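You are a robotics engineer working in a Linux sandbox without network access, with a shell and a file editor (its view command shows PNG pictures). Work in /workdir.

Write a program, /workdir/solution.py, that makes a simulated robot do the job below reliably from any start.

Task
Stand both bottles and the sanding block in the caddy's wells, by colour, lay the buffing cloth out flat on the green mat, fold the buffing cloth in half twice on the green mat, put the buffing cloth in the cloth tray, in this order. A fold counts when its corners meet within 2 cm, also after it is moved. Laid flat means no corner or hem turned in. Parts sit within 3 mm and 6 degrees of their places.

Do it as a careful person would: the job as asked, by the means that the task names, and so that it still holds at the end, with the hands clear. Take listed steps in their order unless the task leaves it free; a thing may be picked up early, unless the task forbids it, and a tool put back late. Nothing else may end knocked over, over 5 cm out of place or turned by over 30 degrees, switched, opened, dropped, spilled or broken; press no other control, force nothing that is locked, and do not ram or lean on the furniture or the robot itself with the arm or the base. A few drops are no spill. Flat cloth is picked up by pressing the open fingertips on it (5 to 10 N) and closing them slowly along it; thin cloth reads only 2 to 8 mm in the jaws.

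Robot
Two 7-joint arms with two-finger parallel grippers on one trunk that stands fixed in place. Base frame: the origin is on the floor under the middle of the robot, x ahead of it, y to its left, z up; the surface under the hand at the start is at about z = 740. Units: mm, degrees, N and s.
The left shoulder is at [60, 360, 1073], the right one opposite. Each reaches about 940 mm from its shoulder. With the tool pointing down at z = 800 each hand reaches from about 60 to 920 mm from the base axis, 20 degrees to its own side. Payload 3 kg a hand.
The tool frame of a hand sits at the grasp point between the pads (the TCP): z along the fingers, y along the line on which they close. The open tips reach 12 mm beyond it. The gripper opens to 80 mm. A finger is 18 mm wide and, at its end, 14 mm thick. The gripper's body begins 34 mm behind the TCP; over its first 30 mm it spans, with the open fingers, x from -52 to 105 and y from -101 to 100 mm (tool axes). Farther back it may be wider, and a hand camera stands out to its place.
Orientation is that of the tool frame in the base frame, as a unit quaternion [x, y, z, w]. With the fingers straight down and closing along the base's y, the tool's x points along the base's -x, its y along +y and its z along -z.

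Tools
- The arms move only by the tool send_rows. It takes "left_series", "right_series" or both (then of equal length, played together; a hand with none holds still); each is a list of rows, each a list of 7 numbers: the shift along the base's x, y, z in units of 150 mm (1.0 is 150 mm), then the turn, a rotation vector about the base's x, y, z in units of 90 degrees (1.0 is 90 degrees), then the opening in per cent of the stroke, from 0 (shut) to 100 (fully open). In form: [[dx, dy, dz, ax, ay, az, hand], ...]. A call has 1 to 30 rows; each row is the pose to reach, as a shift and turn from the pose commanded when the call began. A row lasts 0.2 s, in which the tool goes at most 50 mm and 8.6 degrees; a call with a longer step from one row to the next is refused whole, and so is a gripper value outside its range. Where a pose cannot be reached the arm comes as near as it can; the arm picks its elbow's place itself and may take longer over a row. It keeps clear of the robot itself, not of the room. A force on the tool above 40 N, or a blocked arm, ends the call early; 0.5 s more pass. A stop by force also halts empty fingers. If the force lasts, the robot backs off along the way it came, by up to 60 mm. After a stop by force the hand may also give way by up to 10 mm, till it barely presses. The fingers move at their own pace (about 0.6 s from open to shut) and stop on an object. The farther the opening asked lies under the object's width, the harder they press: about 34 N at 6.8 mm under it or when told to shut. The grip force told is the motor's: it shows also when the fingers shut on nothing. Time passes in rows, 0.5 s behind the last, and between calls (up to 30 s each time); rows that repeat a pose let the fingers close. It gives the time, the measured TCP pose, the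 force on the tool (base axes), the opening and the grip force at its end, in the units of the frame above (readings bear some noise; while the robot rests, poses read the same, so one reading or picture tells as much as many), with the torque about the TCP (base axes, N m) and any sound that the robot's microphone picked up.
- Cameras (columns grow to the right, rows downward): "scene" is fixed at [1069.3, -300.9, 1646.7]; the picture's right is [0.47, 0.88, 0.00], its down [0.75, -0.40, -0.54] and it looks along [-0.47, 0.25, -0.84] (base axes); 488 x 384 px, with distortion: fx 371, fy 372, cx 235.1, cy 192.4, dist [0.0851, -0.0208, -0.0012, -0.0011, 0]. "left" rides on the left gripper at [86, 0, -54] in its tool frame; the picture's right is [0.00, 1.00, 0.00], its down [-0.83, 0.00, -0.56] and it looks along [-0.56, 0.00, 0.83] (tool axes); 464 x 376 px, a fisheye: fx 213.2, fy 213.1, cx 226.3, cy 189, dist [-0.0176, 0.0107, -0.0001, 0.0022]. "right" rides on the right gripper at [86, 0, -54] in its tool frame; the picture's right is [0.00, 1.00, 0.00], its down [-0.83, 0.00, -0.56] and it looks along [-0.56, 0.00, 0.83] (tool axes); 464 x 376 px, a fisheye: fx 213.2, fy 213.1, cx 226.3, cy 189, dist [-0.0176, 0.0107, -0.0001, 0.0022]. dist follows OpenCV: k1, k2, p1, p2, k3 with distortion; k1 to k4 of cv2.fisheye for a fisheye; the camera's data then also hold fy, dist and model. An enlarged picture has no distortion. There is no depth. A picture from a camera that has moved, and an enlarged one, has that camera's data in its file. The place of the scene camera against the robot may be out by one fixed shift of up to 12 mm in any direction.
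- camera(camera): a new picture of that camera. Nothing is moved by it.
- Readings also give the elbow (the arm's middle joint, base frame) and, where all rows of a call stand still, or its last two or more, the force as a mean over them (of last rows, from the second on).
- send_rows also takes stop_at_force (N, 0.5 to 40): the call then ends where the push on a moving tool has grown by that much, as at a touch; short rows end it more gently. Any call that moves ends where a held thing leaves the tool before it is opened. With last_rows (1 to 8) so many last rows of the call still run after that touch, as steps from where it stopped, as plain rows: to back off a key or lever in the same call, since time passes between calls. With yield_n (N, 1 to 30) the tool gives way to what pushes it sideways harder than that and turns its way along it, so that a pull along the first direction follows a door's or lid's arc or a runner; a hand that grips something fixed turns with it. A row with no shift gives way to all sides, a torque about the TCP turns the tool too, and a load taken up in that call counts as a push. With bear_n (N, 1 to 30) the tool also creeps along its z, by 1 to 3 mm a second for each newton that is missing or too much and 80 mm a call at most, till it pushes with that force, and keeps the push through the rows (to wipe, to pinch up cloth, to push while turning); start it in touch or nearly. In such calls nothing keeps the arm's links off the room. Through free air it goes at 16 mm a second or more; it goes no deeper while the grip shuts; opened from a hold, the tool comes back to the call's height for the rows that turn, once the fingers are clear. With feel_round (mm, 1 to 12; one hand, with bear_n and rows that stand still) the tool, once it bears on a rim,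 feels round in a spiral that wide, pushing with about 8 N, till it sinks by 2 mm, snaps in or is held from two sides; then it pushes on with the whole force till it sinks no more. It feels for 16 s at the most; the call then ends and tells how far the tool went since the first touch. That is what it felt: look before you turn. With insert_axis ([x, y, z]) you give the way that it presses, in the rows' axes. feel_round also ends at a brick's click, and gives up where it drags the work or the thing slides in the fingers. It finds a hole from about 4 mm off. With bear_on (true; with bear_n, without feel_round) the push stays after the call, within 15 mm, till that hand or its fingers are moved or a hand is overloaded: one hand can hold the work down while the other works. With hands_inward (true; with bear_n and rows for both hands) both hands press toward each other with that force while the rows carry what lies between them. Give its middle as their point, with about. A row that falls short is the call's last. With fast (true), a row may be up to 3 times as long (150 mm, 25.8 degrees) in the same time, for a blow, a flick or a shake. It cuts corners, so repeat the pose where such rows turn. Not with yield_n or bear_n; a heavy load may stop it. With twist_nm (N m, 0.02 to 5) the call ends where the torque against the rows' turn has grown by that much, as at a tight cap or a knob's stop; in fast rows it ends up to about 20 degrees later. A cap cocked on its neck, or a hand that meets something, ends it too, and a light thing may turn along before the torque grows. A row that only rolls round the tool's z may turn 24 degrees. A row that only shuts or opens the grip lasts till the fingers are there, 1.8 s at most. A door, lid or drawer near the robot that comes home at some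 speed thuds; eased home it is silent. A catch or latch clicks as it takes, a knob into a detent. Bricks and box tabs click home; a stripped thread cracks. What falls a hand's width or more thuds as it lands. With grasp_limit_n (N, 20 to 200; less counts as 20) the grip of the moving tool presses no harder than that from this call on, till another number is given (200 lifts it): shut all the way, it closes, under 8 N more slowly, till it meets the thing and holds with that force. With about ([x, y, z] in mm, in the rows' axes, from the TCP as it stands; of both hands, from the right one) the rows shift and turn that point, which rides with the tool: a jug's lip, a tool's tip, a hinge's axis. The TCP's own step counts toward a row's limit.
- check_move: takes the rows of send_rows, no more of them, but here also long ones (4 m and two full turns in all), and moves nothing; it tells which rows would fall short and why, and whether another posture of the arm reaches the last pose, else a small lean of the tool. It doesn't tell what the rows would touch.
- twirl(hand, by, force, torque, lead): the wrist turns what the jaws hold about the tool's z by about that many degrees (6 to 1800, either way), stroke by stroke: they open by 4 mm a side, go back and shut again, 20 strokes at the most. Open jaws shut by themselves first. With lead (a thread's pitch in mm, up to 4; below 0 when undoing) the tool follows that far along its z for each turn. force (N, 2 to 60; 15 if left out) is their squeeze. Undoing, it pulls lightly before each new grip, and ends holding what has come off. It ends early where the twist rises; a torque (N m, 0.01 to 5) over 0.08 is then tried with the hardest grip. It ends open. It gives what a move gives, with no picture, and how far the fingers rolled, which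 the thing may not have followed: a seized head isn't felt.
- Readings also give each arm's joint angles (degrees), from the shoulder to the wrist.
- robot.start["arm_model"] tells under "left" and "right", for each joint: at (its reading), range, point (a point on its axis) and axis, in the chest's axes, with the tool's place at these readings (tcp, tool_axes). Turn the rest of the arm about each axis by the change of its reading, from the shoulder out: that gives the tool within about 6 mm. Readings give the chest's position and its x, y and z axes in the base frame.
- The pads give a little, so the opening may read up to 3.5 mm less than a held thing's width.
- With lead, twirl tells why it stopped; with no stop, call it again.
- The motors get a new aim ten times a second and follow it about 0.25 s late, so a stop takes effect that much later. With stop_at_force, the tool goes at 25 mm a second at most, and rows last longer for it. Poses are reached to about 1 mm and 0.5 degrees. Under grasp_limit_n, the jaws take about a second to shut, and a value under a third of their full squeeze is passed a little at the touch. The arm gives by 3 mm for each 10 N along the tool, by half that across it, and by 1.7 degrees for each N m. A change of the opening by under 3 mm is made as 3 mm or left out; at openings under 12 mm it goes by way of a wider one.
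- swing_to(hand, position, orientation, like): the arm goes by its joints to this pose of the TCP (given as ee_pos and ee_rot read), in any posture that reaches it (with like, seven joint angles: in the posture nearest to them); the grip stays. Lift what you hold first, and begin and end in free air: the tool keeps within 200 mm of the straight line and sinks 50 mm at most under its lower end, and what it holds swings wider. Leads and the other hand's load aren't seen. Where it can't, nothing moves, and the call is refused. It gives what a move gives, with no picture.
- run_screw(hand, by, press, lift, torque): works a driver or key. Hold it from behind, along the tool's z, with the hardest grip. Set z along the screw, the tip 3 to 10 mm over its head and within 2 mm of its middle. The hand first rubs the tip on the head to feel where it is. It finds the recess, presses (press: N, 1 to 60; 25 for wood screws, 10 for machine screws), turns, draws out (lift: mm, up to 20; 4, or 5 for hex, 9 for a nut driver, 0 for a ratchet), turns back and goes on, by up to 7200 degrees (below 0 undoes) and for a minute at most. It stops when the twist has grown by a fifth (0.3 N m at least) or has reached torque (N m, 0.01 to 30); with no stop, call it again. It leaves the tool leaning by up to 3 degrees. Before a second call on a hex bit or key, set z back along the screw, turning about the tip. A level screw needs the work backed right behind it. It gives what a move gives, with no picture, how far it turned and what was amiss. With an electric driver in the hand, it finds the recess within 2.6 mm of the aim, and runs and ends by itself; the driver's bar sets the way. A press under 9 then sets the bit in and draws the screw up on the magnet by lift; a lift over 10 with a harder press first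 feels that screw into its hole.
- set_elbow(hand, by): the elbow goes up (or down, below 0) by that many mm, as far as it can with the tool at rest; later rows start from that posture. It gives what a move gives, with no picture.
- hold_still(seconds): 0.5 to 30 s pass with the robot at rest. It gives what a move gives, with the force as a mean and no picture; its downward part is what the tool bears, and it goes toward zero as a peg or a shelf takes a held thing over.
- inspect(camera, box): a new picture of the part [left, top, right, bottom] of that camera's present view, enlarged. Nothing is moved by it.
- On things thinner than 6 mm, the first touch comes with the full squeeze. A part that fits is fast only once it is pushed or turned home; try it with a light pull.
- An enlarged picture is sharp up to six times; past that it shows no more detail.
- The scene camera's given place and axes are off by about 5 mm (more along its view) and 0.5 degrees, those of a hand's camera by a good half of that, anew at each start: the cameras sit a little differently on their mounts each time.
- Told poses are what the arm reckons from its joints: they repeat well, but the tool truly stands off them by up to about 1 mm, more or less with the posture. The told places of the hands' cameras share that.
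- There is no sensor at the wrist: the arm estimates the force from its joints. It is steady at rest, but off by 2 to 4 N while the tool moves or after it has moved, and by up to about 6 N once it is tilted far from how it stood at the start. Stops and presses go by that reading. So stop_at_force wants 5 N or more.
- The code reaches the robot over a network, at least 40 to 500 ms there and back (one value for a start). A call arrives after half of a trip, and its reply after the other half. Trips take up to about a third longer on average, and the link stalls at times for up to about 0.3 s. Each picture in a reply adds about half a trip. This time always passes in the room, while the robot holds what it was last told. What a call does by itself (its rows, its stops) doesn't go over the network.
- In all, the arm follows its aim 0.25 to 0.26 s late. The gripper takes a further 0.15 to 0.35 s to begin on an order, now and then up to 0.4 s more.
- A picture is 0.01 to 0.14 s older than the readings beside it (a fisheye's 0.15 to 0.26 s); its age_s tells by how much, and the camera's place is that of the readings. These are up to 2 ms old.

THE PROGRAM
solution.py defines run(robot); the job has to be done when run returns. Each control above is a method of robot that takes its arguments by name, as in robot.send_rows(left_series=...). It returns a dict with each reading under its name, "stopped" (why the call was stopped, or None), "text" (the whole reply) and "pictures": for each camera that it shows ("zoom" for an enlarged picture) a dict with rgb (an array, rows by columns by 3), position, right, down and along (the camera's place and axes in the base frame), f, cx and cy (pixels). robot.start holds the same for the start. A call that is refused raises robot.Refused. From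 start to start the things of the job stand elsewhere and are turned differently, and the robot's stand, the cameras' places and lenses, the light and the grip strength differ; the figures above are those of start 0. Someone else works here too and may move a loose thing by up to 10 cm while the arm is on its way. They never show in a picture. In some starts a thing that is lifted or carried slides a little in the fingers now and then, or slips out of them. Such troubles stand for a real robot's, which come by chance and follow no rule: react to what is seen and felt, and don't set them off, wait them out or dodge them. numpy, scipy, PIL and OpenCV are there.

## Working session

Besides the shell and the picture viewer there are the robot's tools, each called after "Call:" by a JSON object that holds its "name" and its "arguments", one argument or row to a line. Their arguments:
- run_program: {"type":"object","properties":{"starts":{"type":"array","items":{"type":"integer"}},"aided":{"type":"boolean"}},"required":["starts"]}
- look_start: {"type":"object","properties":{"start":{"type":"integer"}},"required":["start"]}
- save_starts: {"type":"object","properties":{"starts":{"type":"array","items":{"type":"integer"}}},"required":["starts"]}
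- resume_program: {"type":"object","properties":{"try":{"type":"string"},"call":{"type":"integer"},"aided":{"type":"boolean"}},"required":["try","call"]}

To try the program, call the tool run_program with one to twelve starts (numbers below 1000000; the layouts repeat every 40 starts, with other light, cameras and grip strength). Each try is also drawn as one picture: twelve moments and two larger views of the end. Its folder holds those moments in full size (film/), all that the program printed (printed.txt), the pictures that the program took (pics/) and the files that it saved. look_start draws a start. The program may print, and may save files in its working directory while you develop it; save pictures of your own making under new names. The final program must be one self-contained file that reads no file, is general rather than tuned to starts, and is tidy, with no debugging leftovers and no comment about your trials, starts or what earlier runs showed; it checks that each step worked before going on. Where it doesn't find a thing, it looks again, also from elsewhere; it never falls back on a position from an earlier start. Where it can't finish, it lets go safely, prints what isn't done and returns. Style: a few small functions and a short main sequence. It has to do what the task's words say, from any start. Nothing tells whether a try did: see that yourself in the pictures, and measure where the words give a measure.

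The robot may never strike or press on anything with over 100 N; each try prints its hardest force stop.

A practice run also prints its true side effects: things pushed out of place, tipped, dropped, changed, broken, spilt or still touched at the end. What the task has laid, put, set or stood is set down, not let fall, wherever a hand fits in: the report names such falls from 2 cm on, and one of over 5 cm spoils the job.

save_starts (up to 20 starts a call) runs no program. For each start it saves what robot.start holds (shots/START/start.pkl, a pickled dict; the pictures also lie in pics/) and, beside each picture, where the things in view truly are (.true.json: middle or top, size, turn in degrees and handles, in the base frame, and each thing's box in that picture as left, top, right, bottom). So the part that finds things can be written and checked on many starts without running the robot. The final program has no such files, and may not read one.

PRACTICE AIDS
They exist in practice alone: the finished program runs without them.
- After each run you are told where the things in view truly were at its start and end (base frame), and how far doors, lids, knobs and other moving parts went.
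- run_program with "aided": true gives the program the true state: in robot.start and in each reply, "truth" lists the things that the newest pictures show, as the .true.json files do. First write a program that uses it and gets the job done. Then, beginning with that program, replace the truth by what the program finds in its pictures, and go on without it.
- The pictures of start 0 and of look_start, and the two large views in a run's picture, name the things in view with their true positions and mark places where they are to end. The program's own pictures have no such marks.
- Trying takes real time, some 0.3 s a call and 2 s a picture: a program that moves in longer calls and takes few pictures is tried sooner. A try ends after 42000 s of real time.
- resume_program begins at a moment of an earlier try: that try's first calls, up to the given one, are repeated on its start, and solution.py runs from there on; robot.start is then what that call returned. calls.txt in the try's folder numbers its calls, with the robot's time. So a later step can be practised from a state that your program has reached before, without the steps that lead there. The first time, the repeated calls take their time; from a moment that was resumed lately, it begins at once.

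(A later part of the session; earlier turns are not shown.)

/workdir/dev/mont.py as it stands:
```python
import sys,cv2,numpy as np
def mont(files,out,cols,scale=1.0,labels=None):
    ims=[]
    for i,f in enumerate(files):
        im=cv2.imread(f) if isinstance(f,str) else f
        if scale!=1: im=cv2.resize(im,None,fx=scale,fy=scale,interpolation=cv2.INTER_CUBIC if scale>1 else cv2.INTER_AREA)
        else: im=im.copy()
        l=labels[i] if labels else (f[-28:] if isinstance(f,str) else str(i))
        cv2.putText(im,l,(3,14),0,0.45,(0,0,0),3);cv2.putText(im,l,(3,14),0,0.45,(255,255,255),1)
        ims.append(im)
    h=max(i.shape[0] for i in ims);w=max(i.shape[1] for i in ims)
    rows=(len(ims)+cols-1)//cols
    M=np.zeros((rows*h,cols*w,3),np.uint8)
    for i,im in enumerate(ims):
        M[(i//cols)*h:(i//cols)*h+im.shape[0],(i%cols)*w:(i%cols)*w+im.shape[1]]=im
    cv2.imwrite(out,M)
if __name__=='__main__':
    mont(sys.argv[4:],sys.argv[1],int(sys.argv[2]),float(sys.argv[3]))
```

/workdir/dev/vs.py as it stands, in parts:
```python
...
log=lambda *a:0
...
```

```bash
cd /workdir; cat src/e_hold.py src/d2_stack.py
```

```text
# ---------------------------------------------------------------- holding the cloth

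FINGER = 13.0           # thickness of a fingertip
SHY = 5.0               # a scoop's outer fingertip lands this far off the edge


LEVEL_PRESS = 14


def holds(rig, hands):
    return all(rig.opening(h) > 0.8 for h in hands)


def tipped(q, lean):
    """The pose with the whole hand turned about a level axis."""
    turned_to = Rot.from_rotvec([lean[1], -lean[0], 0], degrees=True) * tool_rot(q)
    axis = turned_to.apply([0, 0, 1])
    q = changed(q, lean=unit(axis[:2]) * np.degrees(np.arccos(np.clip(-axis[2], -1, 1))))
    return changed(q, yaw=q[3] - (tool_rot(q).inv() * turned_to).as_rotvec(degrees=True)[2])


def resting(q, floor):
    """The pose at the height at which the lowest edge of the fingertips is on a floor."""
    return changed(q, z=floor + np.abs(tool_rot(q).as_matrix()[2]) @ [9, q[6] / 2 + FINGER, TIP])


def pair_poses(middle, z, angle, width, lean=(0, 0), gap=0.0):
    """Both hands on a line that runs at this angle from the right one to the left one, cameras outward.
    Hands that are close lean apart."""
    apart = np.clip((220 - width) / 5, 0, 22)
    return {h: tipped(pose(middle + SIDE[h] * width / 2 * way(angle), z, angle - 90 - 90 * SIDE[h],
                           -SIDE[h] * apart * way(angle), gap), lean) for h in HANDS}


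def strain(poses, obstacles, exact=False):
    """The awkwardness of one hand's pose or of both, with what it costs to have one hand behind the other."""
    taken = {h: q if exact else leaned_out(h, q) for h, q in poses.items()}
    cost = sum(awkwardness(h, q, obstacles) + 0.3 * norm(q[4:6] - poses[h][4:6]) + q[2] - poses[h][2]
               for h, q in taken.items())
    if len(poses) > 1:
        left, right = poses['left'], poses['right']
        limit = 98 - 0.085 * (left[0] + right[0] - 1200) - 0.03 * (left[2] - MAT)
        cost += 0.16 * max(0, abs(wrap(heading(left - right) - 90)) + 28 - limit) ** 2
    return cost


def carry(rig, stations, **how):
    """Takes the holding hands through stations of poses. Tells whether they got there with the cloth."""
    stopped = rig.move({h: [s[h] for s in stations] for h in stations[0]}, **{'step': 30, **how})
    return not stopped and holds(rig, stations[0])


def swing(middle, angle, goal, goal_angle, z, width):
    return [pair_poses(middle + (goal - middle) * t, z, angle + (goal_angle - angle) * t, width)
            for t in np.linspace(0, 1, 2 + int(abs(goal_angle - angle) / 8))]


def touch_down(rig, spots, depth):
    """Sets the open fingertips gently on the mat, or on cloth that is at most this deep."""
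    for h in spots:
        make_way(rig, h)
    if (rig.move({h: [changed(rig.aim[h], z=max(rig.aim[h][2], 950)), changed(q, z=950)] for h, q in spots.items()})
            or rig.move({h: [resting(q, MAT + 70), resting(q, MAT + depth + 14), resting(q, MAT + depth + 4)]
                         for h, q in spots.items()}, step=30, exact=True)):
        return False
    for h, q in spots.items():
        rig.move({h: [resting(q, MAT - 1.5)]}, step=1.4, exact=True, stop_at_force=12)
    for h, q in spots.items():
        rig.grip([h], [q[6]] * 2, bear_n=7)
    log('  pressed', [(round(float(rig.pos(h)[2] - resting(q, MAT)[2]), 1), rig.read[h + '_ft_force'][2], round(float(rig.rot(h).inv().apply(rig.read[h + '_moment'])[0]), 2)) for h, q in spots.items()])
    return True


def shut(rig, hands):
    """Closes the fingers slowly, and eases their press on the mat as they meet. Tells whether they hold the cloth."""
    for _ in range(3):
        gap = min(rig.opening(h) for h in hands)
        if gap < 22 or not rig.grip(hands, np.linspace(gap - 6, 12, int(gap / 7))):
            break
    rig.read = rig.robot.send_rows(**{h + '_series': [[0, 0, up / 150, 0, 0, 0, 0] for up in (1, 2, 2, 2.5, 3, 3)]
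                                      for h in hands}, grasp_limit_n=30)
    if rig.read['stopped']:
        rig.grip(hands, [0])
    for h in hands:
        rig.aim[h] = rig.measured(h, 0)
    log('  shut', [rig.opening(h) for h in hands], 'call', rig.robot.calls)
    return holds(rig, hands)


def pinch(rig, spots, depth):
    """Presses the open fingertips on the cloth and closes them along it, which raises a ridge in its top layer."""
    return touch_down(rig, spots, depth) and shut(rig, spots)


def scooping(q, inward, depth, gap):
    """From the pose in which the fingers end shut: the one at this opening that has the inner fingertip
    on cloth of this depth and the outer one on the mat."""
    slope = depth / (FINGER + max(gap, 20))
    q = tipped(changed(q, xy=q[:2] - gap / 2 * inward, gap=gap), np.degrees(slope) * inward)
    return changed(q, z=MAT + depth - slope * gap / 2 + np.abs(tool_rot(q).as_matrix()[2]) @ [9, 0, TIP])


def level(rig, hand, inward):
    """Tilts a hand till both fingertips bear alike. Returns how much higher the inner one is."""
    gap = rig.aim[hand][6]
    for _ in range(5):
        rig.grip([hand], [gap] * 3, bear_n=LEVEL_PRESS)
        force = np.array(rig.read[hand + '_ft_force'])
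        moment = 1000 * np.array(rig.read[hand + '_moment']) + np.cross([0, 0, TIP], force)
        bias = moment[:2] @ left_of(inward) / max(force[2], 3) / (gap + FINGER) * 2
        log('  level', hand, round(bias, 2))
        if abs(bias) < 0.42:
            break
        turn = 0.7 * np.clip(bias, -1, 1) * left_of(inward) / 90
        rig.read = rig.robot.send_rows(**{hand + '_series': [[0, 0, 0, *turn.tolist(), 0, gap / 0.8]]})
    axis = rig.rot(hand).apply([0, 1, 0])
    return axis[2] * np.sign(axis[:2] @ inward) * (gap + FINGER)


def slide(rig, paths, ease=0.0):
    """Takes hands that press on the cloth through poses, counted from where they are. The fingers lag, so they are a row ahead."""
    rig.read = rig.robot.send_rows(**{
        h + '_series': [row(path[0][:3], tool_rot(path[0]), changed(a, z=a[2] + ease, gap=b[6]))
                        for a, b in zip(path, path[1:] + path[-1:])] for h, path in paths.items()})
    for h, path in paths.items():
        rig.aim[h] = rig.measured(h, path[-1][6])


def scoop(rig, spots, inward, depth, gap):
    """Takes all layers at an edge: the inner fingertip pins them while the outer one gathers them along the mat."""
    if not touch_down(rig, {h: scooping(q, inward, depth, gap) for h, q in spots.items()}, 3):
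        return False
    depths = {h: level(rig, h, inward) for h in spots}
    log('  depth', np.round(list(depths.values()), 1), gap)
    slide(rig, {h: [scooping(q, inward, depths[h], g) for g in np.linspace(gap, 12, int(gap / 4))] for h, q in spots.items()}, 1.5)
    return shut(rig, spots)


def scoop_old(rig, spots, inward, depth, gap):
    paths = {h: [scooping(q, inward, depth, g) for g in np.linspace(gap, 12, int(gap / 5))] for h, q in spots.items()}
    if not touch_down(rig, {h: path[0] for h, path in paths.items()}, 3):
        return False
    log('  depth old', gap)
    rig.read = rig.robot.send_rows(**{h + '_series': [row(path[0][:3], tool_rot(path[0]), q) for q in path[1:]]
                                      for h, path in paths.items()})
    return shut(rig, spots)


def smooth(rig, edge, inward, depth):
    """Unrolls an edge that is curled up: the inner fingertip pins the cloth while the outer one sweeps out over it."""
    def sweep(hand, turn, tilt):
        q = pose(pin, 0, yaw_for(hand, pin, heading(inward) + turn), tilt * left_of(inward))
        path = [resting(tipped(changed(q, xy=pin - gap / 2 * inward, gap=gap), -2.3 * inward), MAT) for gap in np.linspace(12, 78, 10)]
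        cost = max(awkwardness(hand, p, rig.obstacles) for p in path[::3]) + abs(tilt) + 5 * (hand != nearer_hand(pin))
        return cost, hand, path

    pin = edge + 70 * inward
    cost, hand, path = min(itertools.starmap(sweep, itertools.product(HANDS, (90, -90), (0, 15, -15, 30, -30))), key=first)
    log('  smooth', hand, edge.round(), round(cost))
    if cost < 140:
        if touch_down(rig, {hand: path[0]}, depth + 3):
            slide(rig, {hand: path})
        rig.rise(hand, MAT + 70)


def nudge(rig, xy, inward, shift, floor):
    """Slides the cloth at a point near a corner along under the shut fingertips."""
    shift = shift * min(1, 35 / norm(shift))
    options = [(awkwardness(h, q, rig.obstacles) + tilt + turn % 180 / 9 + 9 * (h != nearer_hand(xy)), h, q)
               for h in HANDS for turn in range(0, 360, 90) for tilt in (0, 15, 30)
               for q in [resting(pose(xy, 0, yaw_for(h, xy, heading(inward) + turn), tilt * outward(h, xy), 0), floor)]]
    _, hand, q = min(options, key=lambda o: o[0] + 0.02 * abs(o[2][3] - rig.aim[o[1]][3]))
    make_way(rig, hand)
    if not (rig.move({hand: [changed(rig.aim[hand], z=max(rig.aim[hand][2], 900)), changed(q, z=900)]})
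            or rig.move({hand: [changed(q, z=q[2] + 30), changed(q, z=q[2] + 9)]}, step=30, hold=1, exact=True)):
        f0 = rig.read[hand + '_ft_force'][2]  # DBG
        rig.move({hand: [changed(q, z=q[2] + 1)]}, step=0.9, exact=True, stop_at_force=5)
        log('  nudge', shift.round(), round(rig.pos(hand)[2] - q[2], 1), f0, rig.read[hand + '_ft_force'][2])
        slide(rig, {hand: [changed(q, xy=xy + t * shift) for t in np.linspace(0, 1, 4 + int(norm(shift) / 4))]}, -1)
    rig.rise(hand, floor + 80)
    rig.aim[hand][6] = 80


def let_go(rig, hands, gap=30):
    """Opens the fingers and draws them back."""
    gap = max(gap, *(rig.aim[h][6] for h in hands))
    rig.grip(hands, [gap, gap])
    ways = {}
    for h in hands:
        q = rig.measured(h, gap)
        q[:3] -= 40 * finger_way(q)
        ways[h] = [q, changed(q, z=q[2] + 60)]
    rig.move(ways, step=25)


def put_down(rig, mat):
    """Lowers whatever still hangs in a hand onto the mat and lets go."""
    for hand in sorted(HANDS, key=lambda h: (holds(rig, [h]), h == nearer_hand(mat.centre))):
        if rig.aim[hand][6] < 1:
            q = rig.measured(hand, 0)
            if holds(rig, [hand]) and q[2] > MAT + 60 and rig.aim[OTHER[hand]][6] > 1:
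                park(rig, [OTHER[hand]])
                q = changed(q, xy=mat.at(*np.clip(mat.local(q[:2]), -80, 40)), lean=(0, 0))
                rig.move({hand: [q, changed(q, z=MAT + 60)]}, step=30)
            let_go(rig, [hand])


# ---------------------------------------------------------------- seeing the layers at a corner

def hem_map(cam, corner, inward, floor):
    """A map of a corner with its tip toward the last row: the places, and how much each looks like a hem,
    which is a step from lit cloth down into shade."""
    across, along = np.meshgrid(np.arange(-55, 55, 0.5), np.arange(85, -30, -0.5))
    places = corner + across[..., None] * left_of(inward) + along[..., None] * inward
    uv = project(cam, np.c_[places.reshape(-1, 2), np.full(along.size, floor)]).astype(np.float32).reshape(places.shape)
    red, green, blue = cv2.split(cv2.remap(cam['rgb'].astype(np.float32), uv, None, cv2.INTER_LINEAR, borderMode=cv2.BORDER_REPLICATE))
    light = np.log(0.6 * red + 0.4 * green + 12)
    light -= cv2.GaussianBlur(light, (0, 0), 4) / 2
    down, aside = (ndimage.gaussian_filter(light, 0.8, order) for order in ((1, 0), (0, 1)))
    cloth = ndimage.maximum_filter1d((red > 1.22 * green) & (red > 1.5 * blue), 7, axis=0)
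    return places, np.clip(np.hypot(1.4 * down, aside) / 0.04 - 0.3, 0, 1) * (cloth & (down < 0.3 * np.abs(aside)))


def follow_hems(gain):
    """For each cell, the score of the best path that slopes down to it from the first column, and its last step."""
    steps = np.arange(-2, 7)[:, None]
    cost = np.where(steps < 1, 0.28, 0.02) * (steps - 1) ** 2
    scores, taken = [np.zeros(len(gain))], []
    for column in gain.T:
        options = np.pad(scores[-1], 6)[np.arange(len(gain)) + 6 - steps] - 0.03 * cost
        scores.append(0.03 * column + 0.97 * options.max(0))
        taken.append(steps[options.argmax(0), 0])
    return np.array(scores[1:]).T, np.array(taken).T


def trace_corner(gain):
    """The two hems that best meet in a corner: their score, the corner's cell, and their row in each column."""
    left, right = follow_hems(gain), [m[:, ::-1] for m in follow_hems(gain[:, ::-1])]
    score = np.sqrt(left[0].clip(0) * right[0].clip(0))
    cell = np.unravel_index(score.argmax(), score.shape)
    rows = np.full(gain.shape[1], cell[0])
    for (_, taken), onward, end in ((left, -1, 0), (right, 1, len(rows) - 1)):
        for k in range(cell[1], end, onward):
            rows[k + onward] = np.clip(rows[k] - taken[rows[k], k], 0, len(gain) - 1)
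    tip = ndimage.gaussian_filter1d(rows * 1.0, 2).argmax()
    return score[cell], (rows[tip], tip), rows


def peel(cam, corner, inward, floor):
    """The scores and the seeming places of the corners of the three highest layers in a picture."""
    places, hems = hem_map(cam, corner, inward, floor)
    rows, covered = np.arange(len(hems))[:, None], 0
    for _ in range(3):
        passed = ndimage.shift(np.cumsum(np.clip(2 * hems - 0.6, 0, 1), axis=0), (5, 0), order=0)
        score, cell, path = trace_corner(np.maximum(hems * (0.6 + 0.4 * np.exp(-passed / 1.5)), covered))
        yield score, np.array([*places[cell], floor])
        hems = hems * np.maximum.accumulate((rows > path + 12) | ((rows >= path) & (hems < 0.3)), axis=0)
        covered = 0.45 * (np.abs(rows - path) <= 2)


def look_at_corner(rig, corner, inward, slant):
    """An enlarged picture of a corner of the folded cloth from outside it, at a slant that shows its layers."""
    hand, xy = nearer_hand(corner), corner + 30 * inward
    q = view_pose([*xy, MAT], 320, yaw_for(hand, xy, heading(inward)), slant=slant)
    make_way(rig, hand)
    rig.move({hand: [changed(rig.aim[hand], z=max(rig.aim[hand][2], 930)), changed(q, z=max(q[2], 930)), q]}, hold=1)
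    return picture(rig, hand, put(box_body(120, 120, 0, 20), [*xy, MAT, heading(inward) + 45]))


class Stack:
    """The corners of the two highest layers at a corner of the folded cloth, and the outermost tip below them.
    Two pictures tell how high each one is."""

    def __init__(self, rig, corner, inward, floor):
        cams = [look_at_corner(rig, corner, inward, slant) for slant in (30, 48)]
        found = []
        for layer in zip(*(peel(cam, corner, inward, floor) for cam in cams)):
            scores, tips = map(np.array, zip(*layer))
            rays = np.array([(cam['position'] - tip) / (cam['position'][2] - floor) for cam, tip in zip(cams, tips)])
            parallax = rays[1] - rays[0]
            height = np.clip(((tips[0] - tips[1]) @ parallax + 0.3) / (parallax @ parallax + 0.05), 1, 30)
            tips += height * rays
            found.append((scores[1] - 0.04 * max(0, norm(tips[0] - tips[1]) - 3), tips.mean(0)))
        (self.sure, self.top), self.below = found[0], [tip for score, tip in found[1:] if score > 0.72]
        dbg_stack(rig, cams, corner, inward, floor, found)
```

```bash
cd /workdir; cat > dev/an.py <<'E'
import sys,glob,re
for f in sorted(glob.glob(f'runs/{sys.argv[1]}_start*/log.txt'),key=lambda s:int(re.search(r'start(\d+)',s)[1])):
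    s=re.search(r'start(\d+)',f)[1]; cyc=[]
    for l in open(f):
        w=l.split()
        if w[:2]==['RESULT','flat']: cyc.append({})
        elif w[:1]==['RESULT'] and w[1] in('stripA','stripB','square','tray') and cyc:
            body=l.split('|')[0].split()[2:]; sc=re.findall(r'\((-?\d+)\)',l)[-1]
            cyc[-1].setdefault(w[1],[]).append(' '.join(body)+f'({sc})')
    for c in cyc:
        g=lambda k:(c[k][0]+(' > '+c[k][-1] if len(c[k])>1 else '')) if k in c else '-'
        print(s,'A',g('stripA'),'| B',g('stripB'),'| S',c.get('square',['-'])[0])
E
python3 dev/an.py 123; python3 dev/vs.py '123*/c*square' 0 24 2>&1 | tail -3; cat dev/vs.py
```

```text
0 A 3,-11,-1(94) > 10,1,-3(95) | B 4,-13,-7(95) > 1,-3,1(95) | S 3,-5,0 -3,-23,9 -24,-1,1 =31/32(91)
0 A 4,-5,3(84) > 9,3,3(94) | B -3,-13,20(76) > -0,-13,19(88) | S -0,-10,14 -12,-25,1 -19,-32,26 =37/46(72)
1 A -10,-19,0(89) > 8,2,0(94) | B -18,11,-1(89) > -11,4,4(62) | S -10,21,5 6,-7,11 -1,-4,12 =32/32(91)
3 A 9,-11,-5(22) > 8,-1,4(90) | B 4,-12,3(94) > -0,1,2(96) | S -3,-1,2 -3,-9,4 -28,4,7 =29/29(91)
3 A -3,-17,11(89) > 0,-8,9(94) | B -7,-7,4(85) > 1,-5,6(76) | S -5,-2,5 -0,-9,5 -17,5,15 =22/24(50)
5 A -2,-2,1(94) > 4,1,0(94) | B -8,-6,0(69) | S -13,-5,0 1,-14,1 -11,-4,4 =17/17(92)
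5 A 1,-8,11(91) > 7,-0,10(91) | B 0,-6,7(95) > -1,-0,8(95) | S -0,-4,5 -8,-11,10 -22,-13,18 =25/31(85)
5 A -4,-6,2(96) > 2,-1,6(95) | B -3,4,2(92) > 1,1,3(94) | S -4,9,2 -1,-17,19 -19,-9,21 =26/31(83)
6 A - | B - | S -
7 A -4,-8,-4(92) > 6,6,1(91) | B -5,-5,2(96) | S -2,-6,2 -3,-15,9 -20,-6,9 =21/23(90)
7 A 2,-1,1(92) > 9,2,-1(91) | B -8,-3,1(73) > -4,1,2(81) | S -4,0,2 14,-12,11 7,-7,11 =21/23(91)
9 A 13,-2,5(94) | B 14,-12,-8(92) > 2,2,3(90) | S 4,1,0 23,-56,3 -23,-32,-2 =61/61(-1)
13 A 9,-12,18(85) > 21,9,17(85) | B 4,-10,4(93) > 0,0,1(93) | S 0,-4,2 -31,-15,4 -16,3,17 =34/34(86)
14 A 2,-4,1(95) > 5,-1,3(93) | B -3,-6,2(96) | S -1,-6,2 15,-16,0 -6,-9,8 =22/24(95)
14 A 4,-12,6(87) > 8,5,3(91) | B -24,14,9(82) > 7,-15,9(80) | S -5,4,8 -35,22,-4 -37,-4,10 =41/41(76)
15 A 7,-3,5(67) > 1,-6,7(73) | B -2,-4,2(96) > -2,1,1(96) | S -20,10,0 6,-5,11 -115,-62,30 =134/136(88)
16 A 13,-18,-6(20) > 23,3,-7(87) | B -12,2,10(71) > -1,1,4(87) | S 6,-6,8 -22,-12,17 -23,-16,9 =31/31(86)
16 A -23,-4,-2(89) > -33,1,1(-73) | B -19,42,19(79) > -18,34,14(90) | S -8,35,12 -47,21,6 -157,-78,5 =187/187(88)
18 A -6,-2,5(95) > 1,3,7(92) | B -5,-5,2(92) > -1,-1,3(95) | S -2,-1,2 8,-15,4 -19,-6,13 =28/30(88)
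18 A 17,-17,14(79) > 8,-8,12(82) | B -5,-5,12(90) > 0,-1,13(91) | S -9,7,3 13,-29,-3 13,-2,-1 =42/42(92)
"""montage of stack pictures: vs.py glob [from to]"""
import sys,pickle,glob,os;sys.path.insert(0,'dev')
from mont import mont
for _f in 'a_core b_see d1_clothsee d2_stack'.split(): exec(open(f'src/{_f}.py').read())
log=lambda *a:0
def panel(d,cam,show_e=False):
    fl=d.get('floor',744); xy,e=hem_map(cam,d['c'],d['inward'],fl)
    uv=project(cam,np.c_[xy.reshape(-1,2),np.full(e.size,fl)]).astype(np.float32).reshape(xy.shape); im=cv2.remap(cam['rgb'][:,:,::-1].copy(),uv,None,1)
    if show_e: im=(im*(1-0.8*e[...,None])).astype(np.uint8)
    K=lambda p:tuple(int(v) for v in np.unravel_index(np.linalg.norm(xy-p[:2],axis=2).argmin(),e.shape)[::-1])
    for (s,t),col in zip(peel(cam,d['c'],d['inward'],fl),((255,255,255),(0,255,255),(0,255,0))):
        if s>0.65 or col[0]: cv2.circle(im,K(t),6,col,1)
    C=d['C'][d['order']]; P=cam['position']+(C-cam['position'])*((fl-cam['position'][2])/(C[:,2]-cam['position'][2]))[:,None]
    for i,p in enumerate(P): cv2.circle(im,K(p),2,[(255,0,0),(255,255,0),(255,0,255),(0,0,255)][i],-1)
    return im[40:215]
def name(f): return f.split('start')[1].split('_')[0].replace('/c','.')+f[-9:-7].strip('_')
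if __name__=='__main__':
    F=sorted(f for g in sys.argv[1].split(',') for f in glob.glob('runs/'+g+'.pkl')); F=F[int(sys.argv[2]):int(sys.argv[3])] if len(sys.argv)>2 else F
    V=[int(c) for c in os.environ.get('V','1')]; ims=[];L=[]
    for f in F:
        d=pickle.load(open(f,'rb'))
        for v in V: ims.append(panel(d,d['cams'][v%2] if 'cams' in d else d['cam'],v>1)); L.append(name(f))
    mont(ims,'dev/m1.png',int(os.environ.get('COLS',8)),float(os.environ.get('Z',1)),L)
```

View /workdir/dev/m1.png

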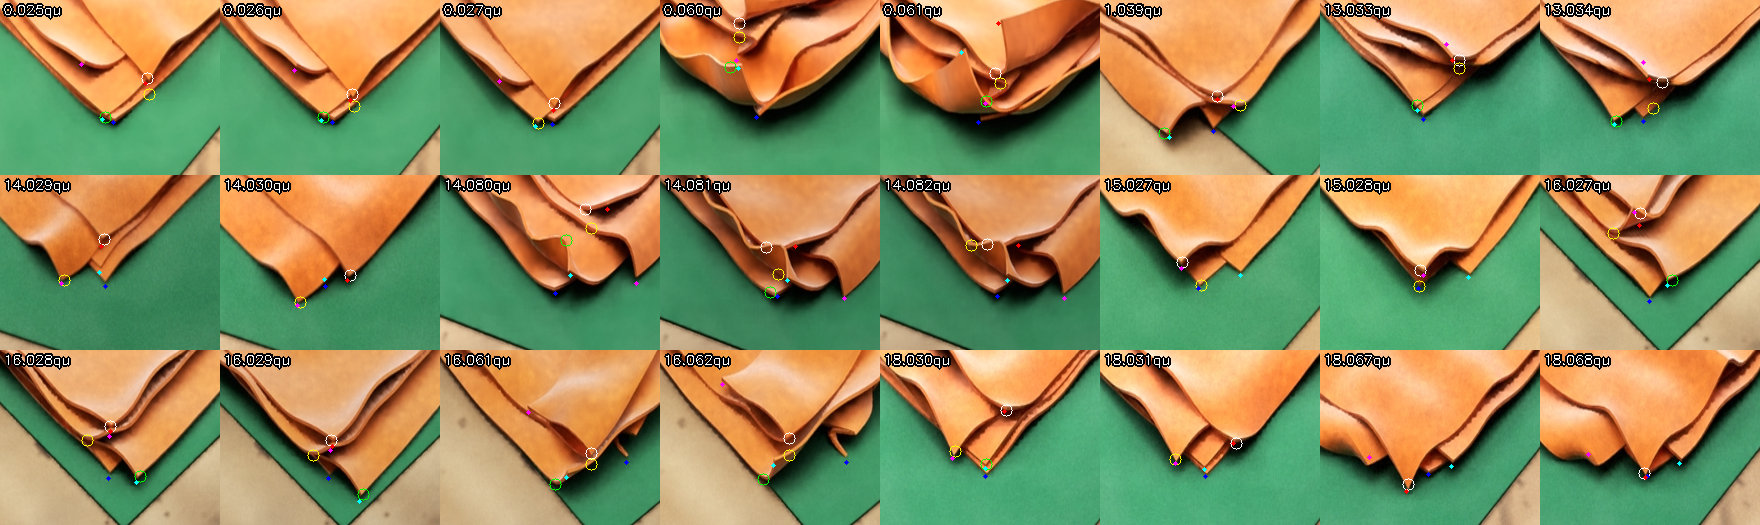

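```bash
cd /workdir; cat src/f_spread.py; cat dev/dbg.py
```

```text
# ---------------------------------------------------------------- spreading the cloth

TIP_GAP = 56.0          # opening for a pinch at a point of the outline
HEM_GAP, HEM_DEPTH = 38.0, 1.3      # scoop at a hem
END = 16                # from a corner to the middle of a scoop, along the hem
SPARE = 42              # the same for a whole hem: a grip would leave the corners curled
WIDTH = CLOTH - 2 * SPARE


class Hem:
    """A straight stretch of the outline that begins at a corner, with the two points at which it would be lifted.
    The side runs anticlockwise if sense is 1."""

    def __init__(self, side, sense, length, whole, cost):
        self.holds = a, b = side[[SPARE, length - SPARE] if whole else [END, length - (END if length > 110 else 8)]]
        self.tip, self.whole, self.cost, self.spots = side[0], whole, cost, None
        self.middle, self.width, self.inward = (a + b) / 2, norm(b - a), sense * left_of(unit(b - a))
        self.angle = 90 + wrap(heading(b - a) - 90, 180)
        self.facing = np.sign(-self.inward @ left_of(way(self.angle)))


def likely_hems(view, quad):
    """The sides of a cloth that is nearly open; else the straight edges that cast little shadow, unlike folds."""
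    if quad.matches(CLOTH - 6, CLOTH - 6, 32):
        for i in range(4):
            a, b = quad.corners[i - 1], quad.corners[i]
            length = int(norm(b - a))
            side = view.outline[np.linalg.norm(np.linspace(a, b, length)[:, None] - view.outline, axis=2).argmin(1)]
            yield Hem(side, 1, length, True, 60 + 2 * (CLOTH - length + norm(side[0] - a) + norm(side[-1] - b)))
    for corner, k in itertools.product(view.corners, (0, 1)):
        side = corner.sides[k]
        far = min(view.corners, key=lambda c: norm(c.tip - side[:int(CLOTH)][-1]))
        span = norm(far.tip - corner.tip)
        bulge = np.abs((side[:int(span) + 1] - corner.tip) @ left_of(unit(far.tip - corner.tip))).max()
        whole = CLOTH - 24 < span < CLOTH + 12 and bulge < 16
        length = int(span) if whole else min(corner.lengths[k], int(CLOTH))
        light = corner.lights[k][8:max(length - 15, 25)].mean()
        if length >= 100 and light > 0.885 and (corner.doubt < 60 or length > 200):
            cost = 0.6 * (CLOTH - length) + 1500 * max(0, 0.95 - light) + corner.doubt + (far.doubt if whole else 80)
            yield Hem(side, 1 - 2 * k, length, whole, cost)


def step_cost(mat, points):
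    """What it costs to have fingertips slide where they could catch the mat's edge."""
    return np.interp(mat.inset(points), (-60, -42, 12, 28), (0, 40, 40, 0)).sum()


def hem_grasp(mat, obstacles, middle, inward, width):
    """The cost and the poses, if there are any, of a scoop with both hands at a hem; they tilt along it where that helps."""
    angle, best = 90 + wrap(heading(inward), 180), (200, None)
    for tilt in (0, 7, -7, 16, -16, 26, -26):
        if best[0] > 25 + abs(tilt):
            spots = pair_poses(middle + (HEM_GAP - SHY) * inward, MAT + 15, angle, width, tilt * way(angle))
            cost = max(strain({h: scooping(q, inward, HEM_DEPTH, gap) for h, q in spots.items()}, obstacles, True)
                       for gap in (HEM_GAP, 0))
            best = (cost + abs(tilt), spots) if cost < min(130, best[0] - abs(tilt)) else best
    return best[0] + step_cost(mat, [middle + s * width / 2 * way(angle) for s in (1, -1)]), best[1]


def hem_options(mat, view, obstacles):
    for hem in likely_hems(view, Quad(view.outline)):
        cost, hem.spots = hem_grasp(mat, obstacles, hem.middle, hem.inward, hem.width)
        if hem.spots:
            yield cost + hem.cost, hem


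def trail_stations(centre, lead, angle, drag, width):
    """Lays a cloth that hangs by its hem, from the lower edge on. Dragging that edge unrolls what is tucked under it."""
    return [pair_poses(centre + run * lead, MAT + z, angle, width) for run, z in
            ((-150 - drag, 320), (-150 - drag, 285), (-125 - drag, 255), (112, 22))]


def overhang(mat, centre, angle, size):
    """How far a rectangle of cloth would stick out over the mat's edge; below zero it lies within."""
    return -mat.inset(put(box_body(*size, 0, 0), [*centre, 0, angle])[:, :2]).min()


def easiest_lay(lays, width, obstacles):
    return min(((cost + sum(strain(s, obstacles) for s in trail_stations(*lay, width)[::3]), lay) for cost, lay in lays), key=first)


def next_hem_cost(mat, obstacles, centre, out):
    """How hard it would be to take the hem on one side of a cloth that lies open round a point."""
    aside = np.abs(mat.local(put(box_body(CLOTH, CLOTH, 0, 0), [*centre, 0, heading(out)])[:, :2])[:, 1]).max()
    return (1.5 * hem_grasp(mat, obstacles, centre + (HALF + 10) * out, -out, WIDTH)[0] + max(0, aside - 200)
            + 0.1 * norm(centre - mat.centre))


def square_lays(mat, hem):
    """Ways to lay the cloth out on the mat by a whole hem, the same side up."""
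    for angle, u, v, drag in itertools.product(mat.angle + np.arange(30, 151, 15), (0, -15, -30), (-35, 0, 35), (10, 35, 70)):
        if 40 < angle < 140:
            cost = np.interp(overhang(mat, mat.at(u, v), angle, (CLOTH, CLOTH)), (-40, -10, 10, 100), (0, 25, 130, 300))
            yield cost + 0.5 * (70 - drag), (mat.at(u, v), hem.facing * left_of(way(angle)), angle, drag)


def turning_lays(mat, obstacles):
    """Ways to lay the cloth by a whole hem so that the opposite hem can be taken next."""
    for angle, u, v in itertools.product(mat.angle + np.array([75, 90, 105]), (0, -15, -110, -140), (-50, -25, 0, 25, 50)):
        yield next_hem_cost(mat, obstacles, mat.at(u, v), way(angle + 90)), (mat.at(u, v), way(angle - 90), angle, 70)


def slanting_lays(mat, obstacles, hem):
    """Ways to lay the cloth by part of a hem so that the held corner's other hem, which hangs straight, can be taken next."""
    for angle, u, v in itertools.product((38, 52, 128, 142), (0, -50, -100, -140), (-40, 0, 40)):
        out = way(angle) * np.sign((hem.holds[0] - hem.middle) @ way(hem.angle))
        cost = next_hem_cost(mat, obstacles, mat.at(u, v), out)
        for side in (1, -1):
            yield cost + 40 * (side != hem.facing), (mat.at(u, v) + (HALF - norm(hem.tip - hem.middle)) * out, side * left_of(way(angle)), angle, 25)


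def trail_by_hem(rig, hem, centre, lead, angle, drag):
    """Scoops up a hem at two points, lifts the cloth clear and lays it down again."""
    lift = [pair_poses(hem.middle + 60 * hem.inward, MAT + 150, hem.angle, hem.width),
            *swing(hem.middle + 90 * hem.inward, hem.angle, centre - (150 + drag) * lead, angle, MAT + 320, hem.width)]
    return (scoop_old(rig, hem.spots, hem.inward, HEM_DEPTH, HEM_GAP) and carry(rig, lift, step=35, hold=5)
            and carry(rig, trail_stations(centre, lead, angle, drag, hem.width)[1:]))


def lane_cost(mat, obstacles, centre, angle):
    """How hard it would be to take the hems that may show once the cloth is drawn out along a line."""
    cost = 2 * max(0, np.abs(mat.local([centre + s * 200 * way(angle) for s in (1, -1)])[:, 1]).max() - 185)
    cost += 4 * max(0, 125 - np.linalg.norm(obstacles - [*(centre + 180 * way(angle)), MAT + 90], axis=1).min())
    for side, (run, slant, length, chance) in itertools.product((1, -1), ((-190, 45, 130, 0.4), (190, 165, CLOTH, 0.2))):
        along = way(angle + side * slant)
        middle = centre + run * way(angle) + length / 2 * along
        cost += chance * hem_grasp(mat, obstacles, middle, side * np.sign(run) * left_of(along), min(length - 2 * END, WIDTH))[0]
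    return cost + 0.1 * norm(centre - mat.centre)


def tip_options(mat, view, obstacles, lane, variant):
    """Ways to lift the cloth by one point of its outline and to draw it along a lane, so that its farthest corner
    trails behind. The variants differ in how it is pinched and how it is turned as it hangs."""
    lead = way(lane[1])
    start = lane[0] - 210 * lead
    for c, hand, flip in itertools.product(view.corners, HANDS, (0, 180)):
        turn = flip + 90 * (variant % 2)
        xy = c.tip + (np.clip(20 / np.tan(np.radians(c.sharpness / 2)), 20, 35) if variant % 2 else 22) * c.inward
        yaw = yaw_for(hand, xy, heading(c.inward) + turn)
        cost, spot = min(((awkwardness(hand, q, obstacles) + norm(q[4:6]), q) for q in
                          (resting(pose(xy, 0, yaw, tilt * way(yaw), TIP_GAP), MAT) for tilt in (0, 20, -20))), key=first)
        top = pose(start, MAT + 440, yaw_for(hand, lane[0], heading(-lead) + turn + 55 * (variant // 2 % 3)), gap=0)
        path = [changed(spot, xy=xy + 60 * c.inward, z=MAT + 260, gap=0), top, changed(top, z=top[2] - 45),
                changed(top, xy=start + 50 * lead, z=top[2] - 85), changed(top, xy=start + 390 * lead, z=MAT + 35)]
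        cost += sum(strain({hand: q}, obstacles) + max(0, -SIDE[hand] * q[1] - 100) for q in path[1::3]) + step_cost(mat, [xy])
        yield cost - norm(c.tip - view.centre) + max(0, c.sharpness - 90) - 300 * np.mean(c.light), (hand, spot, path)


def trail_by_tip(rig, hand, spot, path):
    stations = [{hand: q} for q in path]
    return pinch(rig, {hand: spot}, 10) and carry(rig, stations[:2], step=45, hold=5) and carry(rig, stations[2:])


def lies_flat(mat, view):
    return Quad(view.outline).matches(CLOTH, CLOTH, 14) and np.mean(mat.inset(view.plan.points[view.mask.ravel(), :2]) > 0) > 0.965


def smooth_out(rig, mat, tray, view, held):
    """Smooths a cloth that is nearly flat where it was held, then at blunt corners. Returns a new view of it."""
    for stage in ('holds', 'corners'):
        quad, flaws = Quad(view.outline), []
        if not quad.matches(CLOTH - 6, CLOTH - 6, 32):
            break
        if stage == 'holds' and len(held) == 2:
            middle = min(quad.middles, key=lambda m: norm(m - np.mean(held, 0)))
            inward = unit(quad.centre - middle)
            flaws = [(middle + end * (HALF - 34) * left_of(inward), inward) for end in (1, -1)]
        if stage == 'corners':
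            flaws = [(c, unit(quad.centre - c)) for c in quad.corners if np.linalg.norm(view.outline - c, axis=1).min() > 8]
        for edge, inward in flaws:
            smooth(rig, edge, inward, HEM_DEPTH)
        if flaws:
            view = find_cloth(rig, mat, tray)
            dbg(rig, 'top' + stage[0], view)
    return view


def spread_cloth(rig, mat, tray, corner=None):
    """Lifts and lays the cloth till it lies flat on the mat. A folded cloth is first taken at its open corner.
    Returns its sides."""
    obstacles = rig.obstacles
    lanes = sorted(((mat.at(u, v), mat.angle + turn) for u in (0, -60, -120, -170) for v in (-50, 0, 50)
                    for turn in range(-90, 91, 30)), key=lambda lane: lane_cost(mat, obstacles, *lane))
    missed, held, by_tip, by_hem, by_whole = [], [], 0, 0 if corner is None else 9, 0

    def penalty(xy):
        return 170 * sum(norm(xy[:2] - m[:2]) < 45 for m in missed) + (0 if corner is None or by_tip else 9 * norm(xy[:2] - corner))

    for attempt in range(45):
        view = find_cloth(rig, mat, tray)
        dbg(rig, 'top', view)
        view = smooth_out(rig, mat, tray, view, held)
        if lies_flat(mat, view):
            return Quad(view.outline)
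        cost, hem = min(((c + penalty(h.middle), h) for c, h in hem_options(mat, view, obstacles)), key=first, default=(np.inf, None))
        by_hem += 1
        if cost > 330 + 5 * attempt or by_hem > (8 if view.area > 0.8 * CLOTH ** 2 else 3):
            lane = lanes[by_tip % 3]
            hand, spot, path = min(tip_options(mat, view, obstacles, lane, by_tip), key=lambda o: o[0] + penalty(o[1][1]))[1]
            log('  -> tip', '.', mat.local(lane[0]).round(), round(lane[1] - mat.angle))
            done, place, by_tip, by_hem, by_whole = trail_by_tip(rig, hand, spot, path), spot, by_tip + 1, 0, 0
        else:
            by_whole = (by_whole + 1) % 4 if hem.whole else 0
            lays = turning_lays(mat, obstacles) if by_whole else slanting_lays(mat, obstacles, hem)
            if by_whole % 2:
                lays = itertools.chain(square_lays(mat, hem), ((c + (600 if hem.facing > 0 else 80), lay) for c, lay in lays))
            c2, lay = easiest_lay(lays, hem.width, obstacles)
            log('  ->', ('slant', 'SQUARE', 'turn', 'SQUARE')[by_whole], f'{cost:.0f}w{hem.width:.0f}', hem.middle.round(), round(hem.angle), round(c2), mat.local(lay[0]).round(), round(heading(lay[1])), round(lay[2]), lay[3])
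            done, place = trail_by_hem(rig, hem, *lay), hem.middle
        held = [rig.pos(h)[:2] for h in HANDS if rig.aim[h][6] < 1]
        if done:
            let_go(rig, [h for h in HANDS if rig.aim[h][6] < 1])
        missed = (held if by_hem == 0 and by_tip % 4 != 1 else []) if done else missed + [place]
        put_down(rig, mat)
    raise Failed('the cloth does not lie flat')


import pickle, time
_n = [0]
_T0 = time.time()
def log(*a):
    with open('log.txt', 'a') as f: print(*a, file=f)
def truth(r, name, key=None):
    for t in r.get('truth', []):
        if t['name'] == name and (key is None or key in t): return t
def dbg(rig, name, view=None):
    _n[0] += 1; n = f'd{_n[0]:02d}_{name}'
    if view is None:
        c = np.mean([rig.pos(h) for h in HANDS if rig.aim[h][6] < 1] or [np.array([650, 0, 800])], 0)
        r = rig.robot.inspect(camera='scene', box=_box(rig, put(box_body(340, 340, 742, c[2] + 30), [c[0], c[1], 0, 0])))
        cv2.imwrite(n + '.png', r['pictures']['zoom']['rgb'][:, :, ::-1]); t = truth(r, 'buffing cloth')
    else:
        t = rig.__dict__.get('truth_cloth')
        pickle.dump((view.plan.cam, t, view.plan.origin + view.plan.x.shape[0] * view.plan.grain / 2, rig.__dict__.get('mat_dbg')), open(n + '.pkl', 'wb'))
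    log(n, 't', rig.read['t'], 'call', rig.robot.calls, [rig.opening(h) for h in HANDS], t and np.array(t['own_corners']).astype(int).tolist(), t and t['lies_open'])
def _box(rig, pts):
    uv = project(rig.robot.start['pictures']['scene'], pts)
    return [int(v) for v in (*np.clip(uv.min(0), 0, [450, 350]), *np.clip(uv.max(0), 30, [488, 384]))]
class Spy:
    """counts calls, logs stops, keeps the truth"""
    def __init__(s, robot):
        s._r = robot; s.start = robot.start; s.Refused = robot.Refused; s.calls = 0; s.rig = None; s.T = {}; s.keep(robot.start)
        if 'scene' not in s.start.get('pictures', {}) or 'left' not in s.start['pictures'] or 'right' not in s.start['pictures']:
            s.start = dict(s.start); s.start['pictures'] = {}
            for c in ('scene', 'left', 'right'):
                r = robot.camera(camera=c); s.start['pictures'][c] = r['pictures'][c]; s.calls += 1
                s.start['truth'] = s.start.get('truth', []) + r.get('truth', [])
            if 'left_ee_pos' not in s.start:
                r = robot.hold_still(seconds=0.5); s.calls += 1
                s.start.update({k: v for k, v in r.items() if k not in ('pictures', 'truth')})
    def keep(s, r):
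        for t in r.get('truth', []): s.T[t['name'] + ('_top' if 'top' in t else '')] = t
    def __getattr__(s, name):
        f = getattr(s._r, name)
        def g(**kw):
            r = f(**kw); s.calls += 1
            if r.get('stopped'): log('  STOP call', s.calls, r["stopped"][:230])
            if name == 'send_rows':
                extra = [l for l in r['text'].split('\n') if not l.startswith(('t:', 'left_', 'right_', 'chest', 'left joints', 'right joints', 'stop'))]
                if extra: log('  call', s.calls, ' | '.join(extra)[:260])
            if s.rig is not None and truth(r, 'buffing cloth'): s.rig.truth_cloth = truth(r, 'buffing cloth')
            s.last = r; s.keep(r)
            return r
        return g
def dbg_pic(rig, name):
    _n[0] += 1; n = f'p{_n[0]:02d}_{name}'
    (k, cam), = rig.robot.last['pictures'].items()
    pickle.dump((cam, dict(rig.robot.T), {k: v for k, v in rig.read.items() if k not in ('pictures', 'truth')}, dict(rig.mount)), open(n + '.pkl', 'wb'))
    log(n, 't', rig.read['t'], 'call', rig.robot.calls, [rig.read[h + '_joint angles'] for h in HANDS if rig.pos(h)[2] < 1100])
def snap(rig, hand, name, half=60):
    _n[0] += 1; n = f'd{_n[0]:02d}_{name}'
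    cam = picture(rig, hand, put(box_body(2*half, 2*half, -half, half/2), [*rig.pos(hand), rig.aim[hand][3]]) if half else None)
    cv2.imwrite(n + '.png', cam['rgb'][::-1, ::-1, ::-1]); t = truth(rig.robot.last, 'buffing cloth')
    log(n, 'call', rig.robot.calls, [rig.opening(h) for h in HANDS], [rig.pos(h).round().tolist() for h in HANDS], t and np.array(t['own_corners']).astype(int).tolist())
def corners(rig):
    return np.array(rig.robot.T['buffing cloth']['own_corners'])
def dbg_near(rig, plan, mask):
    _n[0] += 1; n = f'd{_n[0]:02d}_near'; im = plan.rgb[:, :, ::-1].copy()
    im[mask & ~ndimage.binary_erosion(mask)] = 255
    t = truth(rig.robot.last, 'buffing cloth')
    for k in (t['own_corners'] if t else []): cv2.circle(im, tuple(((np.array(k[:2]) - plan.origin) / plan.grain).astype(int).tolist()), 2, (255, 0, 255), 1)
    cv2.circle(im, (100, 100), 17, (255, 255, 0), 1)
    cv2.imwrite(n + '.png', im); log(n, 'call', rig.robot.calls, [rig.opening(h) for h in HANDS], t and np.array(t['own_corners']).astype(int).tolist())
def spread_of(rig):
    if 'buffing cloth' not in rig.robot.T: return None
    C = corners(rig); D = C[:, None] - C; return round(float(np.linalg.norm(D[..., :2], axis=2).max())), round(float(np.linalg.norm(D, axis=2).max()))
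```

```bash
cd /workdir; ls dev | tr '\n' ' '; ls -d src* *.md *.txt 2>/dev/null; grep -il "tent\|ridge\|middle pinch\|hang" dev/*.py | tr '\n' ' '; ls runs | sed 's/_start.*//' | uniq -c | awk '{printf "%s:%s ",$2,$1}'; ls runs/123_start0 | grep -v pkl | grep -v '^d[0-9]' 
```

```text
an.py b.sh base.py col.py cs.py dbg.py dg.py e1.py e10.py e2.py e3.py e4.py e5.py e6.py e7.py e8.py e9.py ed.py f1.py f2.py f3.py f4.py f5.py f6.py f7.py f8.py f9.py g1.py g2.py g3.py g4.py g5.py g6.py g7.py g8.py g_fold_old.txt h1.py h2.py h3.py h4.py h5.py h6.py h7.py h8.py h9.py i1.py i2.py j1.py j2.py j3.py j4.py j5.py j6.py j7.py j8.py k1.py k2.py k3.py k4.py k5.py k6.py k7.py k8.py k9.py l.sh m1.png m2.png meas.py mont.py p2.py p3.py p4.py q.py r.sh s.sh stall.py t1.py t10.py t11.py t12.py t13.py t14.py t15.py t16.py t2.py t3.py t4.py t5.py t6.py t7.py t8.py t9.py tab.py tab2.py tr.py vo.py vp.py vs.py vt.py vz.py y.sh z.sh src
src_bak116
dev/e2.py dev/e4.py dev/e5.py dev/e7.py dev/f3.py dev/f4.py dev/f5.py dev/f6.py dev/f7.py dev/f8.py dev/f9.py dev/g2.py dev/g3.py dev/g4.py dev/g5.py dev/g6.py dev/g7.py dev/g8.py dev/h1.py dev/h2.py dev/h3.py dev/h6.py dev/h7.py dev/h8.py dev/h9.py dev/i1.py dev/i2.py dev/j1.py dev/j2.py dev/j3.py dev/j4.py dev/j5.py dev/j6.py dev/j7.py dev/j8.py dev/k2.py dev/k3.py dev/k4.py dev/k5.py dev/k9.py dev/p2.py dev/p3.py dev/p4.py dev/tr.py 002:1 003:4 004:1 005:6 006:4 007:1 008:1 009:3 010:5 011:3 012:6 013:5 014:4 015:1 016:1 017:1 018:1 019:1 020:1 021:1 022:1 023:1 024:1 025:1 026:1 027:1 028:1 029:1 030:1 031:1 032:1 033:1 034:1 035:1 036:1 037:1 038:1 039:1 040:1 041:1 042:1 043:1 044:1 045:1 046:1 047:1 048:1 049:1 050:1 051:1 052:1 053:1 054:1 055:1 056:1 057:1 058:1 059:1 060:1 061:1 062:1 063:1 064:1 065:1 066:1 067:1 068:4 069:4 070:8 071:1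 072:1 073:1 074:1 075:8 076:8 077:1 078:6 079:1 080:7 081:1 082:1 083:8 084:1 085:1 086:1 087:1 088:1 089:1 090:8 091:1 092:1 093:1 094:1 095:1 096:1 097:1 098:1 099:1 100:1 101:1 102:1 103:1 104:1 105:1 106:1 107:1 108:1 109:1 110:1 111:12 112:1 113:1 114:1 115:1 116:1 117:1 118:1 119:1 120:1 121:1 122:1 123:12 calls.txt
film
film.png
log.txt
pics
printed.txt
solution.py
```

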